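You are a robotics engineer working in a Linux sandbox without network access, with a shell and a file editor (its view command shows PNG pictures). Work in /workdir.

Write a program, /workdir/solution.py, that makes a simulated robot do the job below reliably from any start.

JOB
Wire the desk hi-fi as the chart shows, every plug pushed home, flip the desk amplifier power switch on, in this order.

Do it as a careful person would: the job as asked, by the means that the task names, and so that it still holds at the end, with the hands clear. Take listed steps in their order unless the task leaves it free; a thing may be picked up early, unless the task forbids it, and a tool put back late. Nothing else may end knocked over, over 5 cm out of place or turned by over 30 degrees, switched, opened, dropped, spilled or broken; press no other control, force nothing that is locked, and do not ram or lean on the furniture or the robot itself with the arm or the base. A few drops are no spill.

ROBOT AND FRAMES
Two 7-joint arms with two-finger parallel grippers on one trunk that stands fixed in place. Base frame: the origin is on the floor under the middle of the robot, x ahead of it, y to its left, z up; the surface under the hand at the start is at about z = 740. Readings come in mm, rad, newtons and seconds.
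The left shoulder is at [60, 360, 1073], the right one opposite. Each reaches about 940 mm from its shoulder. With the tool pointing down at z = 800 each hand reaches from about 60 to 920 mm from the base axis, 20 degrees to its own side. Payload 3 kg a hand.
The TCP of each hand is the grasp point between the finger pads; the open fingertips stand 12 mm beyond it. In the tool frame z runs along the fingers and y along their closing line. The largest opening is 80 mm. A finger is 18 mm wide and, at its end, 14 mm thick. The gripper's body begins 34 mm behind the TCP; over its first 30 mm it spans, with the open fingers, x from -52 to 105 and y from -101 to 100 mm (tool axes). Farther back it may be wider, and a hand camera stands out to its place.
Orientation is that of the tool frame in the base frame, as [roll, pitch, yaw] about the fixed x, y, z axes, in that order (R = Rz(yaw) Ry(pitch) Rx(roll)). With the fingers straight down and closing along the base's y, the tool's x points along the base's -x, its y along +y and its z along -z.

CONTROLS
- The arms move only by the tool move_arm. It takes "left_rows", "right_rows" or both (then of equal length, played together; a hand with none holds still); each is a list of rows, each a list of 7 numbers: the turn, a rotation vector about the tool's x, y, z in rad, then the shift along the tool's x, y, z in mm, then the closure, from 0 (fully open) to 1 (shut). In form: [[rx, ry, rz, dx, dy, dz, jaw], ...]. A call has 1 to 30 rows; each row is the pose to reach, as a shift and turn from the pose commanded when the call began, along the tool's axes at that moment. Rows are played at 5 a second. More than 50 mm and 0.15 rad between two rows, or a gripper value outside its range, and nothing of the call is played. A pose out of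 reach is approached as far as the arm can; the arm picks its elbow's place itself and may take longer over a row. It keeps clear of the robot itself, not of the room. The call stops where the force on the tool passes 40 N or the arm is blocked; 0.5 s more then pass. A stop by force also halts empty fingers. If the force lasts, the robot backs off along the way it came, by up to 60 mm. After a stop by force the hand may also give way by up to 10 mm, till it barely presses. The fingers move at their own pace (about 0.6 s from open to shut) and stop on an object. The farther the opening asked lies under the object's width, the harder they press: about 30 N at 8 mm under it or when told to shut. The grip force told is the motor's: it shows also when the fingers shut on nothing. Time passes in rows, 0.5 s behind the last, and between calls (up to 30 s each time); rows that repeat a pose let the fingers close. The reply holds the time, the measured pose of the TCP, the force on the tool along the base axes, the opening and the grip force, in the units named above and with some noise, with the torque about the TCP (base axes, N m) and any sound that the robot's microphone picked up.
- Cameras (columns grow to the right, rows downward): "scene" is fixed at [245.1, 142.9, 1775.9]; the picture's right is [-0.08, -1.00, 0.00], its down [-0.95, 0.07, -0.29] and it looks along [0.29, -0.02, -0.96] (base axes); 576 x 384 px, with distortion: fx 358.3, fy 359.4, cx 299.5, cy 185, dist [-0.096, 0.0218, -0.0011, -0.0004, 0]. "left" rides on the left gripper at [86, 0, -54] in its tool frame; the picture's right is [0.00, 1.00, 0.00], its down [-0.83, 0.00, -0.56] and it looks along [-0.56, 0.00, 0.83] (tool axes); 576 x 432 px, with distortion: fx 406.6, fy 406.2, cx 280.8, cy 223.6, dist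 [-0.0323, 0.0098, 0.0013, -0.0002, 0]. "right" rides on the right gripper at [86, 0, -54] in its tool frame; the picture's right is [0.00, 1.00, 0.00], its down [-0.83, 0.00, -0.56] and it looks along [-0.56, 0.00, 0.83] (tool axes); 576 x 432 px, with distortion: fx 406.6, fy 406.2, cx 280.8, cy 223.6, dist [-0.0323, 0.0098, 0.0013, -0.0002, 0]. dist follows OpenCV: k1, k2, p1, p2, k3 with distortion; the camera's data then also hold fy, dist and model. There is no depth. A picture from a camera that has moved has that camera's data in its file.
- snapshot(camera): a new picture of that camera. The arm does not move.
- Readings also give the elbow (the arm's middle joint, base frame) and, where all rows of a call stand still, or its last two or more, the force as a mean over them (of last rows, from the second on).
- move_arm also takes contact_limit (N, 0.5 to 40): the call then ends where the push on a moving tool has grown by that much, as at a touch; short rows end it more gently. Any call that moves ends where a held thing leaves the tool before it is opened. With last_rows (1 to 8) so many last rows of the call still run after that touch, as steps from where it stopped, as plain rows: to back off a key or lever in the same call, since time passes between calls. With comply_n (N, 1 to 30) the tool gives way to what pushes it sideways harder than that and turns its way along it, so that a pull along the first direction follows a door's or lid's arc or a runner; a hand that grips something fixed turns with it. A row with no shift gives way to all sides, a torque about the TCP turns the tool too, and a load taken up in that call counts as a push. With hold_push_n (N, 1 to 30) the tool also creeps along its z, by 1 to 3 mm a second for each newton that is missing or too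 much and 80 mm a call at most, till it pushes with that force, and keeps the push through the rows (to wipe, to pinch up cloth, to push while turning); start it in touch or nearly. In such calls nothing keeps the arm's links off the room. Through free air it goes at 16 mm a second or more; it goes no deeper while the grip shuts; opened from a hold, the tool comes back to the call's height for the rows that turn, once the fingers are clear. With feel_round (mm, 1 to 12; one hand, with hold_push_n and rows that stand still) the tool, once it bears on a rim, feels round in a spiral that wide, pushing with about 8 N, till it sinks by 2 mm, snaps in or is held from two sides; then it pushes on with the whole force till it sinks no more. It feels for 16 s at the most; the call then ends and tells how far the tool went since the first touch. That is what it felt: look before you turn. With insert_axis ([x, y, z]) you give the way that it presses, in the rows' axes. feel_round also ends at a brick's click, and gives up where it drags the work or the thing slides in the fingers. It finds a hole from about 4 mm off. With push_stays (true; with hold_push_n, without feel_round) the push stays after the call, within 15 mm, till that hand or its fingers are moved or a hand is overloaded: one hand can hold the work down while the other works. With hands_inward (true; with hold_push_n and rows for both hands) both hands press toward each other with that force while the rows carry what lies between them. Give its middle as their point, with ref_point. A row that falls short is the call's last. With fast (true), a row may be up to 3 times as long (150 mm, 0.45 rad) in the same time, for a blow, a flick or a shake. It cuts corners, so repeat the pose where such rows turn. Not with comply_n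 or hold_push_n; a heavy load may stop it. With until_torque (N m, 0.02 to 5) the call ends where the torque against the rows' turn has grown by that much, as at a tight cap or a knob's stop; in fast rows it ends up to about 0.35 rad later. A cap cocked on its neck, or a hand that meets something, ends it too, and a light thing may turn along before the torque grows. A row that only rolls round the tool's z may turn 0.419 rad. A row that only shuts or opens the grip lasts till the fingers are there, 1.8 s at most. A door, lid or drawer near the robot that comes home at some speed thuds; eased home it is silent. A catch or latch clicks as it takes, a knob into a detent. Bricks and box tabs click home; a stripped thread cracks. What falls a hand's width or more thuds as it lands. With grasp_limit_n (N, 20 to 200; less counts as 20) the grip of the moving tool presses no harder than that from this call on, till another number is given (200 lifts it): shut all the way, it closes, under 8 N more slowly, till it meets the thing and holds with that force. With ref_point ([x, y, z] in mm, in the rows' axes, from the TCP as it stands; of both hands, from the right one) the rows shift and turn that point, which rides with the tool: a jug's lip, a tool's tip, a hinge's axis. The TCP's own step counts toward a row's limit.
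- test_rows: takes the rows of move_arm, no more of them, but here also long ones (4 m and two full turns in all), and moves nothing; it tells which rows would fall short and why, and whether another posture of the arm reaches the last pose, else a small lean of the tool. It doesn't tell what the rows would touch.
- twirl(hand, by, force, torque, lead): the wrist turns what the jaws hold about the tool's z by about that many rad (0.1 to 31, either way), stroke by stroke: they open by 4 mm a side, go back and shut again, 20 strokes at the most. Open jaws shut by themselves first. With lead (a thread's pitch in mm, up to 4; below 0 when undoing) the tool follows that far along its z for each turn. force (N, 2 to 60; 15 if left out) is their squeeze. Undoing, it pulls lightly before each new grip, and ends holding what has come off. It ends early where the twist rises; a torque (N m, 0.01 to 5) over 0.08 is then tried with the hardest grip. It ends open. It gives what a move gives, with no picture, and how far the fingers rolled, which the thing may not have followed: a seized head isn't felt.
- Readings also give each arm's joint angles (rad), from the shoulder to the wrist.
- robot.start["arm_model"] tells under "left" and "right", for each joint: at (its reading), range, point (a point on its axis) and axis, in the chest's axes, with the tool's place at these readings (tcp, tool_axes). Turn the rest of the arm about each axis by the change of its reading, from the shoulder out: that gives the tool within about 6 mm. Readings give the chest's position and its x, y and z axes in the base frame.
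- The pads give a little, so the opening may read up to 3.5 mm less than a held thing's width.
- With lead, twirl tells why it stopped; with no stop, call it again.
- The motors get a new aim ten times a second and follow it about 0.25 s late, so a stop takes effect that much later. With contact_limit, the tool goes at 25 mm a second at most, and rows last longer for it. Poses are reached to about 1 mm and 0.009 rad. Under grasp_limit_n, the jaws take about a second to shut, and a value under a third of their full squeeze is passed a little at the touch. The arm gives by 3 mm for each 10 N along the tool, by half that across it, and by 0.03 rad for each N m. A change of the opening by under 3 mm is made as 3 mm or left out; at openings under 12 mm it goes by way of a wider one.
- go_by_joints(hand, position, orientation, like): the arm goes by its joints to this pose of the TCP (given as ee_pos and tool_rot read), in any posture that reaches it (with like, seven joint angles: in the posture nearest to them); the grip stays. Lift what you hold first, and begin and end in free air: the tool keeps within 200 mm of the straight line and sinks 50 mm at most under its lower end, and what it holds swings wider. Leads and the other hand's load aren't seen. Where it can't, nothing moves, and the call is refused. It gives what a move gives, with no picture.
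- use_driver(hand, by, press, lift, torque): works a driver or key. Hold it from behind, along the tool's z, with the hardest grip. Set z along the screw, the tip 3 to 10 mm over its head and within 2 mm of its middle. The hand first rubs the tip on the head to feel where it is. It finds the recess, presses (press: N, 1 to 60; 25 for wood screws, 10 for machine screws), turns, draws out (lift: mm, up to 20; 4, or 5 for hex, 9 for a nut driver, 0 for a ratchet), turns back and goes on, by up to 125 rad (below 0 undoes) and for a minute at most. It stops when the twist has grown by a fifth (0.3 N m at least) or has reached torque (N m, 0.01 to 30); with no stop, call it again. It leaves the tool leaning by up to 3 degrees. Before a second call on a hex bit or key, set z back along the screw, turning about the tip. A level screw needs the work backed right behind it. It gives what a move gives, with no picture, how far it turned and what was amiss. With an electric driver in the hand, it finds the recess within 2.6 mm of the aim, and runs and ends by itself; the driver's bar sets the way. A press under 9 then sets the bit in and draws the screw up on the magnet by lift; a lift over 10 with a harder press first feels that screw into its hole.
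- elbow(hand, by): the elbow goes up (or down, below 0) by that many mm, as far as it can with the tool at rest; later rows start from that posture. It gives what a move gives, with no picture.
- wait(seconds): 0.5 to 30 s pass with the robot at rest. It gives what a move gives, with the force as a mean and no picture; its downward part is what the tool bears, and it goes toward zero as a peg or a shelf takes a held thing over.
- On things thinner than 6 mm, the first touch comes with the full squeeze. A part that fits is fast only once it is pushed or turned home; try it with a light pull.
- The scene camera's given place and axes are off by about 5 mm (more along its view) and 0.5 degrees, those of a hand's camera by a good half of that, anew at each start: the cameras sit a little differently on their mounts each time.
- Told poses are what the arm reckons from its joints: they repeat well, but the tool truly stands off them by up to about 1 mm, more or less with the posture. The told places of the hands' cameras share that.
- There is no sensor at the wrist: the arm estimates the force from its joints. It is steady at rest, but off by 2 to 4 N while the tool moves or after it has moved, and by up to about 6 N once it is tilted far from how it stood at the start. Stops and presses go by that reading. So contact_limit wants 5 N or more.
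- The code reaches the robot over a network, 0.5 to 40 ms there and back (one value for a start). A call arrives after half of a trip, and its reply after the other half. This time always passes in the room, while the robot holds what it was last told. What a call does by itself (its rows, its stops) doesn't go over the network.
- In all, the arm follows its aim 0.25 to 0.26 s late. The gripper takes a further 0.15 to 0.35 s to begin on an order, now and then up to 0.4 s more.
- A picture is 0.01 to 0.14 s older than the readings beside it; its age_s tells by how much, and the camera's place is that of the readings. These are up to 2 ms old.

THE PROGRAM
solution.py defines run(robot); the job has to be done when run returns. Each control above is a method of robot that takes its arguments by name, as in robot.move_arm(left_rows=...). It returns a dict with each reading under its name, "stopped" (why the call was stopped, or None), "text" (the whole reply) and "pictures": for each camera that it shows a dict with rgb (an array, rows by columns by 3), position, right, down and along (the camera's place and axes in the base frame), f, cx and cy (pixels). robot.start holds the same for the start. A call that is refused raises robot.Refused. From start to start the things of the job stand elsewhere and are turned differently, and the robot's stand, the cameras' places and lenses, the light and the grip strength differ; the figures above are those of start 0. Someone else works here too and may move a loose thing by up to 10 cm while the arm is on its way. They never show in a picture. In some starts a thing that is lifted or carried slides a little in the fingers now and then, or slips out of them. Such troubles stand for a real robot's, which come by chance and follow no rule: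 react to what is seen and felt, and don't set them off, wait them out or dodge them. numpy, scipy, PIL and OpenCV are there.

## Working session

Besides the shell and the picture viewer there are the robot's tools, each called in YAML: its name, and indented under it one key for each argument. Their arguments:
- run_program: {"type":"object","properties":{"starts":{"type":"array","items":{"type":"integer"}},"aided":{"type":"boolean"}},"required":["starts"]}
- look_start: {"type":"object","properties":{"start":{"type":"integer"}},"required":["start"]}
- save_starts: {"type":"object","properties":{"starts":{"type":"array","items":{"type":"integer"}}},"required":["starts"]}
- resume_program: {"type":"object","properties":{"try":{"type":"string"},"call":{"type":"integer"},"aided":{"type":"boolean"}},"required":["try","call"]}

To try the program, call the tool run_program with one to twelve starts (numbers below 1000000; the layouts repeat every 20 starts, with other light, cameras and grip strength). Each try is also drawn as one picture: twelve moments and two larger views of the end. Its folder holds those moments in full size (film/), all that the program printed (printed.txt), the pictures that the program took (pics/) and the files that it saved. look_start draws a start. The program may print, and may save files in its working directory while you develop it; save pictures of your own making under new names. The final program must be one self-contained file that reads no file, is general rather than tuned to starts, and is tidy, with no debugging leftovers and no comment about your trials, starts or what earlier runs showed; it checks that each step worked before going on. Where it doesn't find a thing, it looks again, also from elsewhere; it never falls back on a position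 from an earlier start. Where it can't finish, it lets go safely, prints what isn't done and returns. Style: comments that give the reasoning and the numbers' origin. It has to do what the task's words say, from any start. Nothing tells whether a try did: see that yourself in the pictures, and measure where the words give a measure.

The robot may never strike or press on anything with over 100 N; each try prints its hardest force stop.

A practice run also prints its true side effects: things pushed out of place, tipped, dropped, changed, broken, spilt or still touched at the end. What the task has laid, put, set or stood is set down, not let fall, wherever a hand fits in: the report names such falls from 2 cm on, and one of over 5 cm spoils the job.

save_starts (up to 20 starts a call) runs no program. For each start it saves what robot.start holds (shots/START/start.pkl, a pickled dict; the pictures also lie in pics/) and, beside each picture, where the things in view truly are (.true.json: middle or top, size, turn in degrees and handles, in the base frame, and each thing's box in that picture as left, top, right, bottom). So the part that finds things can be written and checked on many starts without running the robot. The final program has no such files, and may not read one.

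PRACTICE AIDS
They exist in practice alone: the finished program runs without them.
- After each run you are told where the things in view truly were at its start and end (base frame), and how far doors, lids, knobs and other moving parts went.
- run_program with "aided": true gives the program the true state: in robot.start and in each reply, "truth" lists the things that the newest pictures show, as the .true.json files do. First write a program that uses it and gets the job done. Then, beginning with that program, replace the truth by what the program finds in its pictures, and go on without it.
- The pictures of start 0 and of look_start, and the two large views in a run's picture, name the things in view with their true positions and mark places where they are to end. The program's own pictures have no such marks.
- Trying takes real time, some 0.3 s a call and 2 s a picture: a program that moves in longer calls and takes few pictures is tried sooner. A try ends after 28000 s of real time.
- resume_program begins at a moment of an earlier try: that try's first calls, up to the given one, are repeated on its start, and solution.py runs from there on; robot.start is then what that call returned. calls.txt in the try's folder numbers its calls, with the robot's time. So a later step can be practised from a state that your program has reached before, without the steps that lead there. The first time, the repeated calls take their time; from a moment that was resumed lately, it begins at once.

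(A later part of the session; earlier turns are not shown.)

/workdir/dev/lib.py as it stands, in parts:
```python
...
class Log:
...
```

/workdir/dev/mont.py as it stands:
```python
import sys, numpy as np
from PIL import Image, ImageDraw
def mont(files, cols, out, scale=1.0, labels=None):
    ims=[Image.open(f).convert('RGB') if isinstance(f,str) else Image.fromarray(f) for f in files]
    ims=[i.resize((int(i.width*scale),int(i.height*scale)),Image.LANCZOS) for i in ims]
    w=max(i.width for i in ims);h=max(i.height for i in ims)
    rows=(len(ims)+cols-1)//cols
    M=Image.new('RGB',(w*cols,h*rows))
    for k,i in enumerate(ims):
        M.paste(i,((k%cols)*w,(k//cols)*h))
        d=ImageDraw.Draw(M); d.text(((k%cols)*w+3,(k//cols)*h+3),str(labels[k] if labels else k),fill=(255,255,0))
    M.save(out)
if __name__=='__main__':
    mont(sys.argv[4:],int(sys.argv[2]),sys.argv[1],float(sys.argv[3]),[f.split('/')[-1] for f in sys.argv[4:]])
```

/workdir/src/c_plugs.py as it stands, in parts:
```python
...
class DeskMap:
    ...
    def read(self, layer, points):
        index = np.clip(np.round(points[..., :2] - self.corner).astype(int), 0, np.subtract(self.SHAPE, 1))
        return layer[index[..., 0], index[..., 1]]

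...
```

```bash
cd /workdir && cat dev/build.py dev/wrap.py dev/m_full.py dev/rep.py; cat /tmp/t.sh /tmp/s.py /tmp/r.py /tmp/ins.py; cat dev/lib.py; ls runs | tail -20
```

```text
import sys,glob
src=''.join(open(f).read() for f in sorted(glob.glob('/workdir/src/[a-z]_*.py')))
if len(sys.argv)>1 and sys.argv[1]=='final': out=src
else:
    main=open(sys.argv[1]).read() if len(sys.argv)>1 else 'def MAIN(job): job.run()\n'
    out=src+"\n\nQUIET=('look_down','look_at_socket','locate_socket','calibrate','survey','lift','let_go','confirm','connect','insert','check_wiring')\nTRACED=QUIET+('find_plug','choose_grasp','take','set_down','measure_hold','push','sticks_out','flip_switch','press_home','lamp_is_lit','get_clear','drag')\n"+main+open('/workdir/dev/wrap.py').read()
compile(out,'solution.py','exec'); open('/workdir/solution.py','w').write(out); print(len(src.split('\n')),'lines')


# ======== development wrapper ========
import pickle as _pk, time as _tm, traceback as _tb, functools as _ft
_LOG=[]; _OUT=open('trace.txt','w'); _STATE={}
def _say(*a): print(*a,file=_OUT,flush=True)
def _fmt(x):
    if isinstance(x,Pose): return f'P({x.origin[0]:.1f},{x.origin[1]:.1f},{x.origin[2]:.1f} h{x.heading:.0f} p{-np.degrees(np.arcsin(x.axes[2,0])):.0f})'
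    if isinstance(x,Box): return x.name
    if isinstance(x,Grasp): return f'G(c{x.cost:.0f} {_fmt(x.tool)} o{x.opening:.0f} firm={x.firm})'
    if isinstance(x,(tuple,list)): return '['+' '.join(_fmt(y) for y in x[:4])+']'
    if isinstance(x,(float,np.floating)): return f'{x:.1f}'
    if isinstance(x,np.ndarray): return str(x.round(1)) if x.size<5 else '.'
    if isinstance(x,(str,int,bool,np.bool_,type(None))): return str(x)
    return '.'
class _Robot:
    def __init__(s,r): s.r=r; s.start=r.start; s.Refused=r.Refused; s.n=0; s.truth={}
    def __getattr__(s,name):
        def call(**k):
            out=getattr(s.r,name)(**k); s.n+=1
            e={a:b for a,b in out.items() if a!='pictures'}; e['call']=name; e['n']=s.n; e['stack']=list(_STACK)
            e['pictures']={c:{a:(cv2.imencode('.png',b)[1] if a=='rgb' else b) for a,b in p.items()} for c,p in out.get('pictures',{}).items()}
            e['args']={a:b for a,b in k.items() if 'rows' not in a}
            _LOG.append(e)
            if name!='test_rows' and (out.get('stopped') or 'heard' in out['text']):
                extra=[l for l in out['text'].split('\n') if l.startswith(('heard','the '))]
                _say(f'   #{s.n} {_STACK[-1:]} {str(out.get("stopped"))[:150]} {extra}')
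            elif name=='test_rows' and not out['text'].startswith('every'): _say(f'   #{s.n} reach: {out["text"][:110]}')
            return out
        return call
_STACK=[]
def _trace(owner,name,quiet=False):
    f=getattr(owner,name)
    @_ft.wraps(f)
    def g(self,*a,**k):
        _STACK.append(name); n0=_STATE['r'].n
        try: out=f(self,*a,**k)
        except Setback as e: _say(f'#{n0}-{_STATE["r"].n} {name} {" ".join(_fmt(x) for x in a)} !! {e}'); raise
        finally: _STACK.pop()
        if not quiet: _say(f'#{n0}-{_STATE["r"].n} {name} {" ".join(_fmt(x) for x in a)} -> {_fmt(out)}')
        _LOG.append({'event':name,'n':_STATE['r'].n,'args':[_plain(x) for x in a],'out':_plain(out),'side':_STATE['job'].arm.side,
                     'boxes':{n:(_plain(b.pose),{c:_plain(p) for c,p in b.filled.items()}) for n,b in _STATE['job'].boxes.items()},
                     'mounts':{n:(_plain(x.told_mount),_plain(x.mount)) for n,x in _STATE['job'].arms.items()}})
        return out
    setattr(owner,name,g)
def _plain(x):
    if isinstance(x,Pose): return ('pose',x.origin,x.axes)
    if isinstance(x,Box): return x.name
    if isinstance(x,(tuple,list)): return [_plain(y) for y in x]
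    return x if isinstance(x,(float,int,str,bool,np.ndarray,np.generic)) else None
for _n in TRACED:
    if hasattr(Job,_n): _trace(Job,_n,_n in QUIET)
def run(robot):
    r=_STATE['r']=_Robot(robot); t0=_tm.time()
    _LOG.append({'call':'start','n':0,'stack':[],**{a:b for a,b in robot.start.items() if a!='pictures'},'pictures':{}})
    try:
        job=_STATE['job']=Job(r)
        MAIN(job)
    except Exception: print(_tb.format_exc()[-1500:]); _say(_tb.format_exc())
    finally:
        _pk.dump(_LOG,open('log.pkl','wb'))
        print('calls',r.n,'robot time',max(e.get('time',0) for e in _LOG),'real',round(_tm.time()-t0))
def MAIN(job):
    setbacks=0
    for _ in range(30):
        if job.switched_on or setbacks>=6: break
        if not job.attempt(job.step): setbacks+=1; job.attempt(job.get_clear)
    for arm in job.arms.values(): job.attempt(job.park,arm)
    print('ON' if job.switched_on else ['NOT DONE']+[(c,b.name) for c,b in job.open_sockets()])
def rep(f,a,b,n=1):
    f='/workdir/src/'+[x for x in __import__('os').listdir('/workdir/src') if x.startswith(f)][0]; s=open(f).read()
    assert s.count(a)==n,(f,s.count(a),a[:60]); open(f,'w').write(s.replace(a,b))
def cut(f,a,b,new):
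    "replace from marker a up to (not incl.) marker b"
    f='/workdir/src/'+[x for x in __import__('os').listdir('/workdir/src') if x.startswith(f)][0]; s=open(f).read()
    assert s.count(a)==1,(f,s.count(a),a[:60]); i=s.index(a); j=len(s) if b is None else s.index(b,i+1); open(f,'w').write(s[:i]+new+s[j:])
#!/bin/bash
# compact trace
sed -e 's/; the commanded pose.*$//' -e 's/stopped in row [0-9]* (\(.\)[a-z]* hand)/\1/' -e 's/,747.0//g' -e 's/ p-\?0)/)/g' -e 's/\.[0-9]\([,) ]\)/\1/g' runs/$1/trace.txt | grep -v -e "it sank and bears" -e " connect " -e get_clear -e "None \['heard" | sed -E -e 's/^(#[0-9-]+ (take|choose_grasp)) .* (->|!!)/\1 \3/' -e 's/^(#[0-9-]+ measure_hold) .* (->|!!)/\1 \2/' -e 's/push P\([^)]*\)/push/' | cut -c1-130 | awk '{if ($0 ~ /find_plug/) printf "\n"; printf "%s | ", $0}'; echo
import sys
exec(open('/workdir/dev/lib.py').read())
L=Log(sys.argv[1]); a,b=int(sys.argv[2]),int(sys.argv[3])
N=[n for n in L.snaps() if a<=n<=b]
if len(sys.argv)>4: N=[n for n in N if any(w in L.calls[n]['stack'] for w in sys.argv[4].split(','))]
mont([L.image(n)[::-1,::-1].copy() for n in N],3,'view/a.png',0.8 if len(N)<=9 else .66,[f"{n} {L.calls[n]['stack'][-1]}" for n in N])
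import sys
exec(open('/workdir/dev/lib.py').read())
L=Log(sys.argv[1]); a,b=int(sys.argv[2]),int(sys.argv[3]); h=sys.argv[4]; col=sys.argv[5] if len(sys.argv)>5 else None
for n in range(a,b+1):
    e=L.calls[n]
    if e['call']=='test_rows': continue
    s=f"{n} {e['stack'][-1] if e['stack'] else ''} {e['call'][:4]} "
    if h+'_ee_pos' in e:
        t=rtool(e,h); s+=f"t{e['time']} {np.round(t.origin,1)} h{t.heading:.0f} t{np.degrees(np.arcsin(-t.axes[2,0])):.0f} F{e[h+'_ft_force']} o{e[h+'_opening']} "+' '.join(l[-40:] for l in e['text'].split('\n') if l.startswith(('heard','the ')) or 'out of reach' in l)
    if col and (e['call']!='snapshot'): s+=' '+' '.join(fp(p) for c,p in L.plugs(n,col))
    print(s)
import sys
exec(open('/workdir/dev/lib.py').read())
for r in sorted(glob.glob('runs/'+sys.argv[1]+'*')):
    L=Log(r[5:]); last=max(e['n'] for e in L.calls if 'truth' in e)
    for e in L.events:
        if e['event']!='push' : continue
        n=e['n']; c=L.calls[n]
        if 'feel_round' not in c['args']: continue
        seat=unp(e['args'][0]); B=L.boxes(n)
        col,box=min(((k,b) for b in B.values() for k in b.type.sockets),key=lambda s:np.linalg.norm(s[1].seat(s[0]).origin-seat.origin))
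        kd=KINDS[col]; h=e['side']
        near=lambda n,o:min((p for _,p in L.plugs(n,col)),key=lambda p:np.linalg.norm(p.origin-o),default=None)
        p0=near(n-1,seat.origin); p1=near(n,seat.origin)
        if p0 is None or p1 is None: continue
        if p0.axes[0,0]<0: continue
        # true seat: where the plug is at the next snap-home
        nxt=[f['n'] for f in L.events if f['event']=='push' and f['n']>=n and f['out'] and np.linalg.norm(unp(f['args'][0]).origin-seat.origin)<8]
        ts=near(nxt[0],seat.origin) if nxt else None
        tip=p0([kd.reach,0,0]); ref=ts([kd.seat+3,0,0]) if ts else seat([kd.seat,0,0])
        d=(tip-[ref[0],ref[1],776])@seat.axes
        went=re.search(r'touch: (\[.*\])',c['text'])
        if len(sys.argv)>2 and e['out']: continue
        print(r[9:],n,h[0],col[0],box.name[:4],'OK ' if e['out'] else 'NO ',f"tip {d[1]:+.1f} {d[2]:+.1f} pitch {-np.degrees(np.arcsin(p0.axes[2,0])):+.0f} hd {wrap(p0.heading-(ts or seat).heading):+.0f} seat_dx {((ts or seat).origin-seat.origin)[0]:+.0f} dt {c['time']-L.reading(n-1)['time']:.0f}",went and went.group(1),'' if ts else '?')
import sys, glob, pickle, json, re
sys.path.insert(0,'/workdir/dev')
exec(compile(''.join(open(f).read() for f in sorted(glob.glob('/workdir/src/[a-z]_*.py'))),'SRC','exec'))
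from mont import mont
_A=np.arcsin(.5627)
NOM=Pose([86,0,-54],np.array([[0,1,0],[-np.cos(_A),0,-np.sin(_A)],[-np.sin(_A),0,np.cos(_A)]]).T)
def rtool(r,h): return Pose(r[h+'_ee_pos'],Rotation.from_euler('xyz',r[h+'_tool_rot']).as_matrix())
TN={'amplifier':'desk amplifier','converter':'desk converter','player':'desk disc player','left speaker':'left desk speaker','right speaker':'right desk speaker'}
def true_boxes(things):
    T={t['name']:t for t in things}; out={}
    for n,k in TN.items():
        if k in T:
            h=T[k]['yaw']+90; o=np.array(T[k]['centre'])-75*ahead(h); o[2]=SOCKET_HEIGHT; out[n]=Pose(o,turn(h))
    sw=T.get('desk amplifier power switch')
    if sw and 'amplifier' not in out:
        h=np.degrees(np.arctan2(-sw['axis'][0],sw['axis'][1])); out['amplifier']=Pose(np.array(sw['pivot'])-turn(h)@SWITCH_PIVOT,turn(h))
    return out
def gam(im,g=.7): return (255*(np.nan_to_num(im).clip(0,255)/255.)**g).astype(np.uint8)
class Log:
    def __init__(s,run):
        s.dir=sorted(glob.glob(f'/workdir/runs/{run}'))[-1]; L=pickle.load(open(s.dir+'/log.pkl','rb'))
        s.calls=[e for e in L if 'call' in e]; s.events=[e for e in L if 'event' in e]
        s.mounts={h:[Pose(*m[1:]) for m in ms] for h,ms in s.events[-1]['mounts'].items()}
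    def reading(s,n,key='left_ee_pos'):
        while key not in s.calls[n]: n-=1
        return s.calls[n]
    def snaps(s,what=None): return [e['n'] for e in s.calls if e['call']=='snapshot' and (what is None or what in e['stack'])]
    def picture(s,n):
        (h,p),=s.calls[n]['pictures'].items(); return h,{**p,'rgb':cv2.imdecode(p['rgb'],1)}
    def view(s,n):
        h,p=s.picture(n); told,m=s.mounts[h]
        return View(p,rtool(s.reading(n),h),m,s.reading(n)[h+'_opening'])
    def boxes(s,n):
        e=[e for e in s.events if e['n']<=n and len(e['boxes'])==5][-1]; B={}
        for k,(p,f) in e['boxes'].items(): B[k]=Box(k,Pose(*p[1:])); B[k].filled={c:Pose(*q[1:]) for c,q in f.items()}
        return B
    def plugs(s,n,colour=''):
        return [(t['name'].split()[0],Pose(t['centre'],turn(t['yaw']+90,90-t['tilt']))) for t in s.calls[n].get('truth',[]) if 'plug' in t['name'] and t['name'].startswith(colour)]
    def image(s,n,g=.7): return gam(s.picture(n)[1]['rgb'],g)
def unp(x): return Pose(*x[1:]) if isinstance(x,tuple) and x[0]=='pose' else x
def draw(im,v,colour,pose,col=(0,255,255),k=1):
    P=plug_outline(v,KINDS[colour],pose)[0]
    for q in v.project(pose(P)): cv2.circle(im,tuple(((q+.5)*k-.5).round().astype(int).tolist()),0 if k==1 else 1,col,-1)
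def fp(p): return f'({p.origin[0]:.1f},{p.origin[1]:.1f},{p.origin[2]:.1f} h{p.heading:.0f} p{-np.degrees(np.arcsin(p.axes[2,0])):.0f})'
008_start102
008_start103
008_start104
008_start105
008_start106
008_start107
008_start108
008_start109
008_start110
009_start10
009_start4
010_start0
010_start10
010_start13
011_start0
011_start10
011_start13
011_start15
011_start4
011_start7
```

```bash
cd /workdir && /tmp/t.sh 011_start10; ls runs/011_start10; python3 /tmp/r.py 011_start10 20 60 right | cut -c1-170
```

```text
#9-12 find_plug orange converter -> [P(535,227 h24) .] | #12-13 choose_grasp -> G(c0 P(530,225,755 h24 p22) o30 firm=True) | #15-22 take -> [P(-2,-0,10 h-0 p-22) True] | #22-24 measure_hold -> P(-2,-0,10 h-0 p-23) | #26-27 push -> True | #29-31 sticks_out orange converter -> 0.6 | 
#31-37 find_plug orange player -> [P(495,287 h74) .] | #37-38 choose_grasp -> G(c0 P(494,281,755 h74 p22) o30 firm=True) | #40-47 take -> [P(-2,-0,10 h-0 p-22) True] | #47-49 measure_hold -> P(-2,-0,10 h-0 p-22) | #51-52 push -> False | #53-55 measure_hold -> P(-2,-0,10 h-0 p-30) | #57-58 push -> True | #60-62 sticks_out orange player -> 1.7 | 
#62-68 find_plug white converter -> [P(479,121 h-15) .] | #68-69 choose_grasp -> G(c0 P(473,122,755 h-15 p22) o30 firm=True) | #71-78 take -> [P(-2,-0,10 h-0 p-22) True] | #78-80 measure_hold -> P(-2,-0,10 h-0 p-22) | #82-83 push -> True | #85-87 sticks_out white converter -> 0.3 | 
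#88-91 find_plug white amplifier -> [P(478,8 h-52) .] | #91-92 choose_grasp -> G(c5 P(472,15,755 h-52 p22) o30 firm=True) | #94-101 take -> [P(-5,0,11 h0 p-22) True] | #101-103 measure_hold -> P(-5,0,11 h0 p-22) | #105-106 push -> True | #108-110 sticks_out white amplifier -> 1.4 | 
#110-113 find_plug red amplifier -> [P(586,-58 h25) .] | #113-114 choose_grasp -> G(c23 P(575,-63,755 h25 p22) o24 firm=True) | #116-123 take -> [P(-7,-0,12 h-0 p-22) True] | #123-125 measure_hold -> P(-7,-0,12 h-0 p-22) | #127-128 push -> True | #130-132 sticks_out red amplifier -> 0.9 | 
#133-136 find_plug red converter -> [P(548,28 h30) .] | #136-137 choose_grasp -> G(c4 P(543,25,755 h30 p22) o30 firm=True) | #139-146 take -> [P(-1,0,10 h0 p-22) True] | #146-148 measure_hold -> P(-1,0,10 h0 p-27) | #150-151 push -> True | #153-155 sticks_out red converter -> 3.1 | #159-160 push -> False | #155-162 press_home red converter 3 -> False | #162-164 sticks_out red converter -> 2.8 | #168-169 push -> False | #164-171 press_home red converter 2 -> False | #171-173 sticks_out red converter -> 2.7 | #177-178 push -> False | #173-180 press_home red converter 2 -> False | #153-180 confirm red converter True !! the red plug does not go home in the converter | 
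#182-185 find_plug green amplifier -> [P(562,-213 h-4) .] | #185-186 choose_grasp -> G(c0 P(553,-213,755 h-5 p27) o48 firm=True) | #188-195 take -> [P(-4,0,12 h0 p-27) True] | #195-197 measure_hold -> P(-4,0,12 h0 p-27) | #199-200 push -> True | #202-204 sticks_out green amplifier -> -0.3 | 
#204-207 find_plug green right speaker -> [P(554,-333 h-4) .] | #207-208 choose_grasp -> G(c8 P(536,-332,755 h-4 p27) o48 firm=True) | #210-217 take -> [P(-11,-0,16 h-0 p-27) True] | #217-219 measure_hold -> P(-11,-0,16 h-0 p-27) | #221-222 push -> True | #224-226 sticks_out green right speaker -> -0.7 | 
#227-230 find_plug blue left speaker -> [P(582,400 h-11) .] | #230-231 choose_grasp -> G(c8 P(564,404,755 h-11 p27) o48 firm=True) | #233-240 take -> [P(-12,-0,15 h-0 p-27) True] | #240-242 measure_hold -> P(-12,-0,15 h-0 p-27) | #244-245 push -> True | #247-249 sticks_out blue left speaker -> -1.1 | 
#250-253 find_plug blue amplifier -> [P(477,-152 h-11) .] | #253-254 choose_grasp -> G(c0 P(468,-151,755 h-11 p27) o48 firm=True) | #256-263 take -> [P(-3,0,12 h0 p-27) True] | #263-265 measure_hold -> P(-3,0,11 h0 p-26) | #267-268 push -> True | #270-272 sticks_out blue amplifier -> -0.8 | #273-275 sticks_out blue left speaker -> -0.8 | #275-277 sticks_out orange player -> 2.3 | #277-279 sticks_out orange converter -> 0.6 | #279-281 sticks_out white converter -> 1.5 | #281-283 sticks_out red converter -> 2.8 | #287-288 push -> False | #283-290 press_home red converter 2 -> False | #290-292 sticks_out red converter -> 3.2 | #296-297 push -> False | #292-299 press_home red converter 3 -> False | #299-301 sticks_out red converter -> 3.2 | #305-306 push -> False | #306-308 let_go red converter P(633,33,776 h-0) !! the left hand fell short of its aim | #301-308 press_home red converter 3 !!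 the left hand fell short of its aim | #281-308 confirm red converter !! the left hand fell short of its aim | #272-308 check_wiring  !! the left hand fell short of its aim | #309-311 sticks_out blue left speaker -> -0.9 | #311-313 sticks_out orange player -> 2.2 | #313-315 sticks_out orange converter -> 0.8 | #315-317 sticks_out white converter -> 1.2 | #317-319 sticks_out red converter -> 1.7 | #320-322 sticks_out white amplifier -> 1.9 | #322-324 sticks_out red amplifier -> 1.7 | #324-326 sticks_out blue amplifier -> -0.4 | #326-328 sticks_out green amplifier -> -0.1 | #328-330 sticks_out green right speaker -> -0.7 | #330-332 lamp_is_lit  -> False | #344-346 lamp_is_lit  -> True | #330-346 flip_switch  -> None | 
calls.txt
film
film.png
log.pkl
pics
printed.txt
solution.py
trace.txt
20 take move t25.7 [ 399.9 -390.1 1080.2] h-0 t-0 F[1.2, -1.0, -0.8] o80.0 
21 take move t27.6 [ 399.9 -390.1 1080.2] h-0 t-0 F[1.1, -1.1, -1.0] o80.0 
22 lift move t29.4 [ 399.9 -390.1 1080.2] h-0 t-0 F[1.0, -1.3, -1.2] o80.0 
23 measure_hold move t31.7 [ 399.9 -390.2 1080.2] h-0 t-0 F[0.1, -2.0, -1.7] o80.0 
24 measure_hold snap 
25 insert move t33.8 [ 399.8 -390.3 1080.2] h-0 t-0 F[0.0, -2.0, -1.9] o80.0 
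26 insert move t35.1 [ 399.9 -390.1 1080.2] h-0 t-0 F[-0.1, -1.9, -1.9] o80.0 
27 push move t39.4 [ 400.  -390.  1080.3] h-0 t-0 F[0.2, -2.2, -2.2] o80.0  since the first touch: [8.5, 0.5, -0.3] heard: snap
28 let_go move t41.1 [ 399.9 -390.1 1080.2] h-0 t-0 F[0.1, -2.2, -2.1] o80.0 
29 let_go move t42.6 [ 399.9 -390.1 1080.2] h-0 t-0 F[0.2, -2.3, -2.2] o80.0 
30 look_at_socket move t44.0 [ 399.9 -390.  1080.2] h0 t-0 F[0.4, -2.0, -2.4] o80.0 
31 look_at_socket snap 
33 look_down move t46.2 [ 399.8 -390.1 1080.3] h-0 t-0 F[0.0, -2.0, -1.4] o80.0 
34 look_down snap 
36 look_down move t48.0 [ 399.9 -389.9 1080.3] h0 t-0 F[-0.1, -1.6, -2.0] o80.0 
37 look_down snap 
39 look_at_socket move t50.3 [ 399.9 -390.2 1080.2] h-0 t-0 F[0.4, -1.9, -1.0] o80.0 
40 look_at_socket snap 
41 take move t53.9 [ 399.9 -390.1 1080.2] h-0 t-0 F[0.6, -2.4, -0.6] o80.0 
42 take snap 
43 take move t55.5 [ 399.9 -390.1 1080.2] h-0 t-0 F[0.6, -2.4, -0.6] o80.0 
44 take move t56.8 [ 399.9 -390.2 1080.3] h-0 t-0 F[0.8, -2.6, -1.0] o80.0 
45 take move t58.5 [ 399.9 -390.1 1080.2] h-0 t-0 F[0.7, -2.6, -1.2] o80.0 
46 take move t60.4 [ 399.9 -390.1 1080.2] h-0 t-0 F[0.5, -2.5, -1.2] o80.0 
47 lift move t62.1 [ 399.9 -390.1 1080.2] h-0 t-0 F[0.7, -2.5, -1.3] o80.0 
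48 measure_hold move t66.2 [ 399.9 -390.  1080.2] h-0 t-0 F[1.5, -2.0, -1.5] o80.0 
49 measure_hold snap 
50 insert move t68.3 [ 399.8 -390.1 1080.3] h-0 t-0 F[0.9, -2.1, -1.3] o80.0 
51 insert move t69.6 [ 399.9 -390.1 1080.2] h-0 t-0 F[0.8, -2.1, -1.5] o80.0 
52 push move t87.3 [ 399.8 -390.1 1080.2] h-0 t-0 F[0.8, -2.8, -1.1] o80.0 t since the first touch: [3.4, 1.8, 1.5]
53 insert move t89.0 [ 399.9 -390.1 1080.2] h-0 t-0 F[0.6, -2.7, -0.9] o80.0 
54 measure_hold move t91.2 [ 399.9 -390.1 1080.2] h-0 t-0 F[0.6, -2.4, -0.6] o80.0 
55 measure_hold snap 
56 insert move t93.5 [ 399.9 -390.2 1080.2] h-0 t-0 F[0.3, -2.1, -0.9] o80.0 
57 insert move t94.8 [ 399.8 -390.1 1080.3] h-0 t-0 F[0.3, -1.9, -0.9] o80.0 
58 push move t102.8 [ 400.  -390.1 1080.2] h-0 t-0 F[0.4, -2.3, -0.9] o80.0 since the first touch: [18.7, -1.3, 2.8] heard: snap
59 let_go move t104.4 [ 399.9 -390.1 1080.2] h-0 t-0 F[0.5, -1.9, -0.9] o80.0 
60 let_go move t105.9 [ 399.9 -390.1 1080.2] h-0 t-0 F[0.2, -1.9, -0.5] o80.0 
```

View /workdir/start0/pics/000_scene.png

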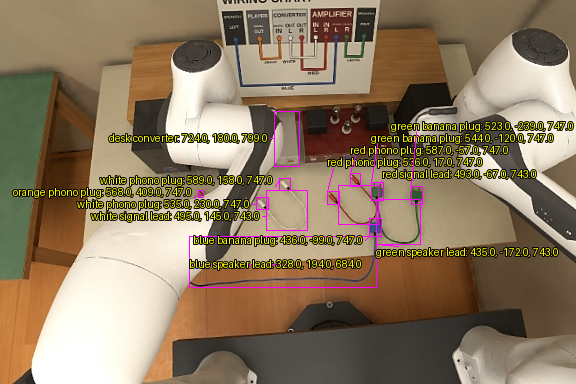

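```bash
cd /workdir && cat > /tmp/q.py <<'E'
exec(open('/workdir/dev/lib.py').read())
from collections import Counter
C=Counter()
for r in glob.glob('runs/011*')+glob.glob('runs/008*'):
    try: L=Log(r[5:])
    except Exception as e: continue
    for e in L.calls:
        if e.get('stopped'): C[re.sub(r'[-\d.]+','#',e['stopped'])[:260]]+=1
for k,v in C.most_common(): print(v,k)
L=Log('011_start10'); print(L.calls[27]['text']); print(L.calls[52]['text'])
E
python3 /tmp/q.py
```

```text
32 stopped in row # (left hand): it sank and bears again, or is held from two sides; the commanded pose is now the measured one
20 stopped in row # (right hand): it sank and bears again, or is held from two sides; the commanded pose is now the measured one
4 stopped in row # (left hand): the force on the tool changed by as much as was asked; the commanded pose now lies on the row's line, as far along as the tool got
4 stopped in row # (left hand): the force on the tool passed its limit at # N (the readings are from after the stop); the commanded pose is now the measured one
1 stopped in row # (right hand): the force on the tool passed its limit at # N (the readings are from after the stop); the commanded pose is now the measured one
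time: 39.4
left_ee_pos: [627.9, 122.1, 784.3]
left_tool_rot: [3.128, 0.363, 3.133]
left_ft_force: [-2.9, 1.3, -0.6]
left_mean force: [-11.31, 2.64, 0.36]
left_wrist_torque: [-0.15, -0.18, -0.04]
left_opening: 12.1
left_grasp_force: 44.4
left_joint angles: [0.628, 0.639, -0.25, 2.14, -0.321, 0.056, 0.763]
left_elbow: [275.8, 227.9, 1279.1]
right_ee_pos: [400.0, -390.0, 1080.3]
right_tool_rot: [-3.141, -0.002, 3.141]
right_ft_force: [0.2, -2.2, -2.2]
right_mean force: [0.04, -2.05, -2.11]
right_wrist_torque: [0.28, 0.11, 0.06]
right_opening: 80.0
right_grasp_force: 0.2
right_joint angles: [-0.03, -0.663, -0.052, 2.665, -0.037, 1.143, -0.056]
right_elbow: [-70.1, -360.8, 1373.0]
left joints allow a turn about the tool's z of: [5.061, -2.443]
the left tool went since the first touch: [8.5, 0.5, -0.3]
chest position: [0.1, 0.2, 1073.1]
chest axes: [[1.0, 0.0, -0.0001], [0.0, 1.0, -0.0001], [0.0001, 0.0001, 1.0]]
heard: snap
stopped in row 10 (left hand): it sank and bears again, or is held from two sides; the commanded pose is now the measured one
time: 87.3
left_ee_pos: [622.5, 211.2, 786.1]
left_tool_rot: [-3.14, 0.379, 3.141]
left_ft_force: [-6.8, 1.2, -4.4]
left_mean force: [-7.73, -0.13, 0.26]
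left_wrist_torque: [0.12, -0.13, 0.02]
left_opening: 12.4
left_grasp_force: 44.1
left_joint angles: [0.52, 0.588, -0.22, 2.288, 0.094, -0.08, 0.264]
left_elbow: [278.9, 255.1, 1291.1]
right_ee_pos: [399.8, -390.1, 1080.2]
right_tool_rot: [-3.141, -0.002, 3.141]
right_ft_force: [0.8, -2.8, -1.1]
right_mean force: [0.99, -2.31, -1.46]
right_wrist_torque: [0.33, 0.07, 0.05]
right_opening: 80.0
right_grasp_force: 0.1
right_joint angles: [-0.03, -0.663, -0.052, 2.665, -0.037, 1.143, -0.056]
right_elbow: [-70.1, -360.8, 1373.0]
left joints allow a turn about the tool's z of: [5.061, -2.793]
the left tool went since the first touch: [3.4, 1.8, 1.5]
chest position: [-0.0, 0.1, 1073.1]
chest axes: [[1.0, 0.0, 0.0], [0.0, 1.0, 0.0], [0.0, 0.0, 1.0]]
```

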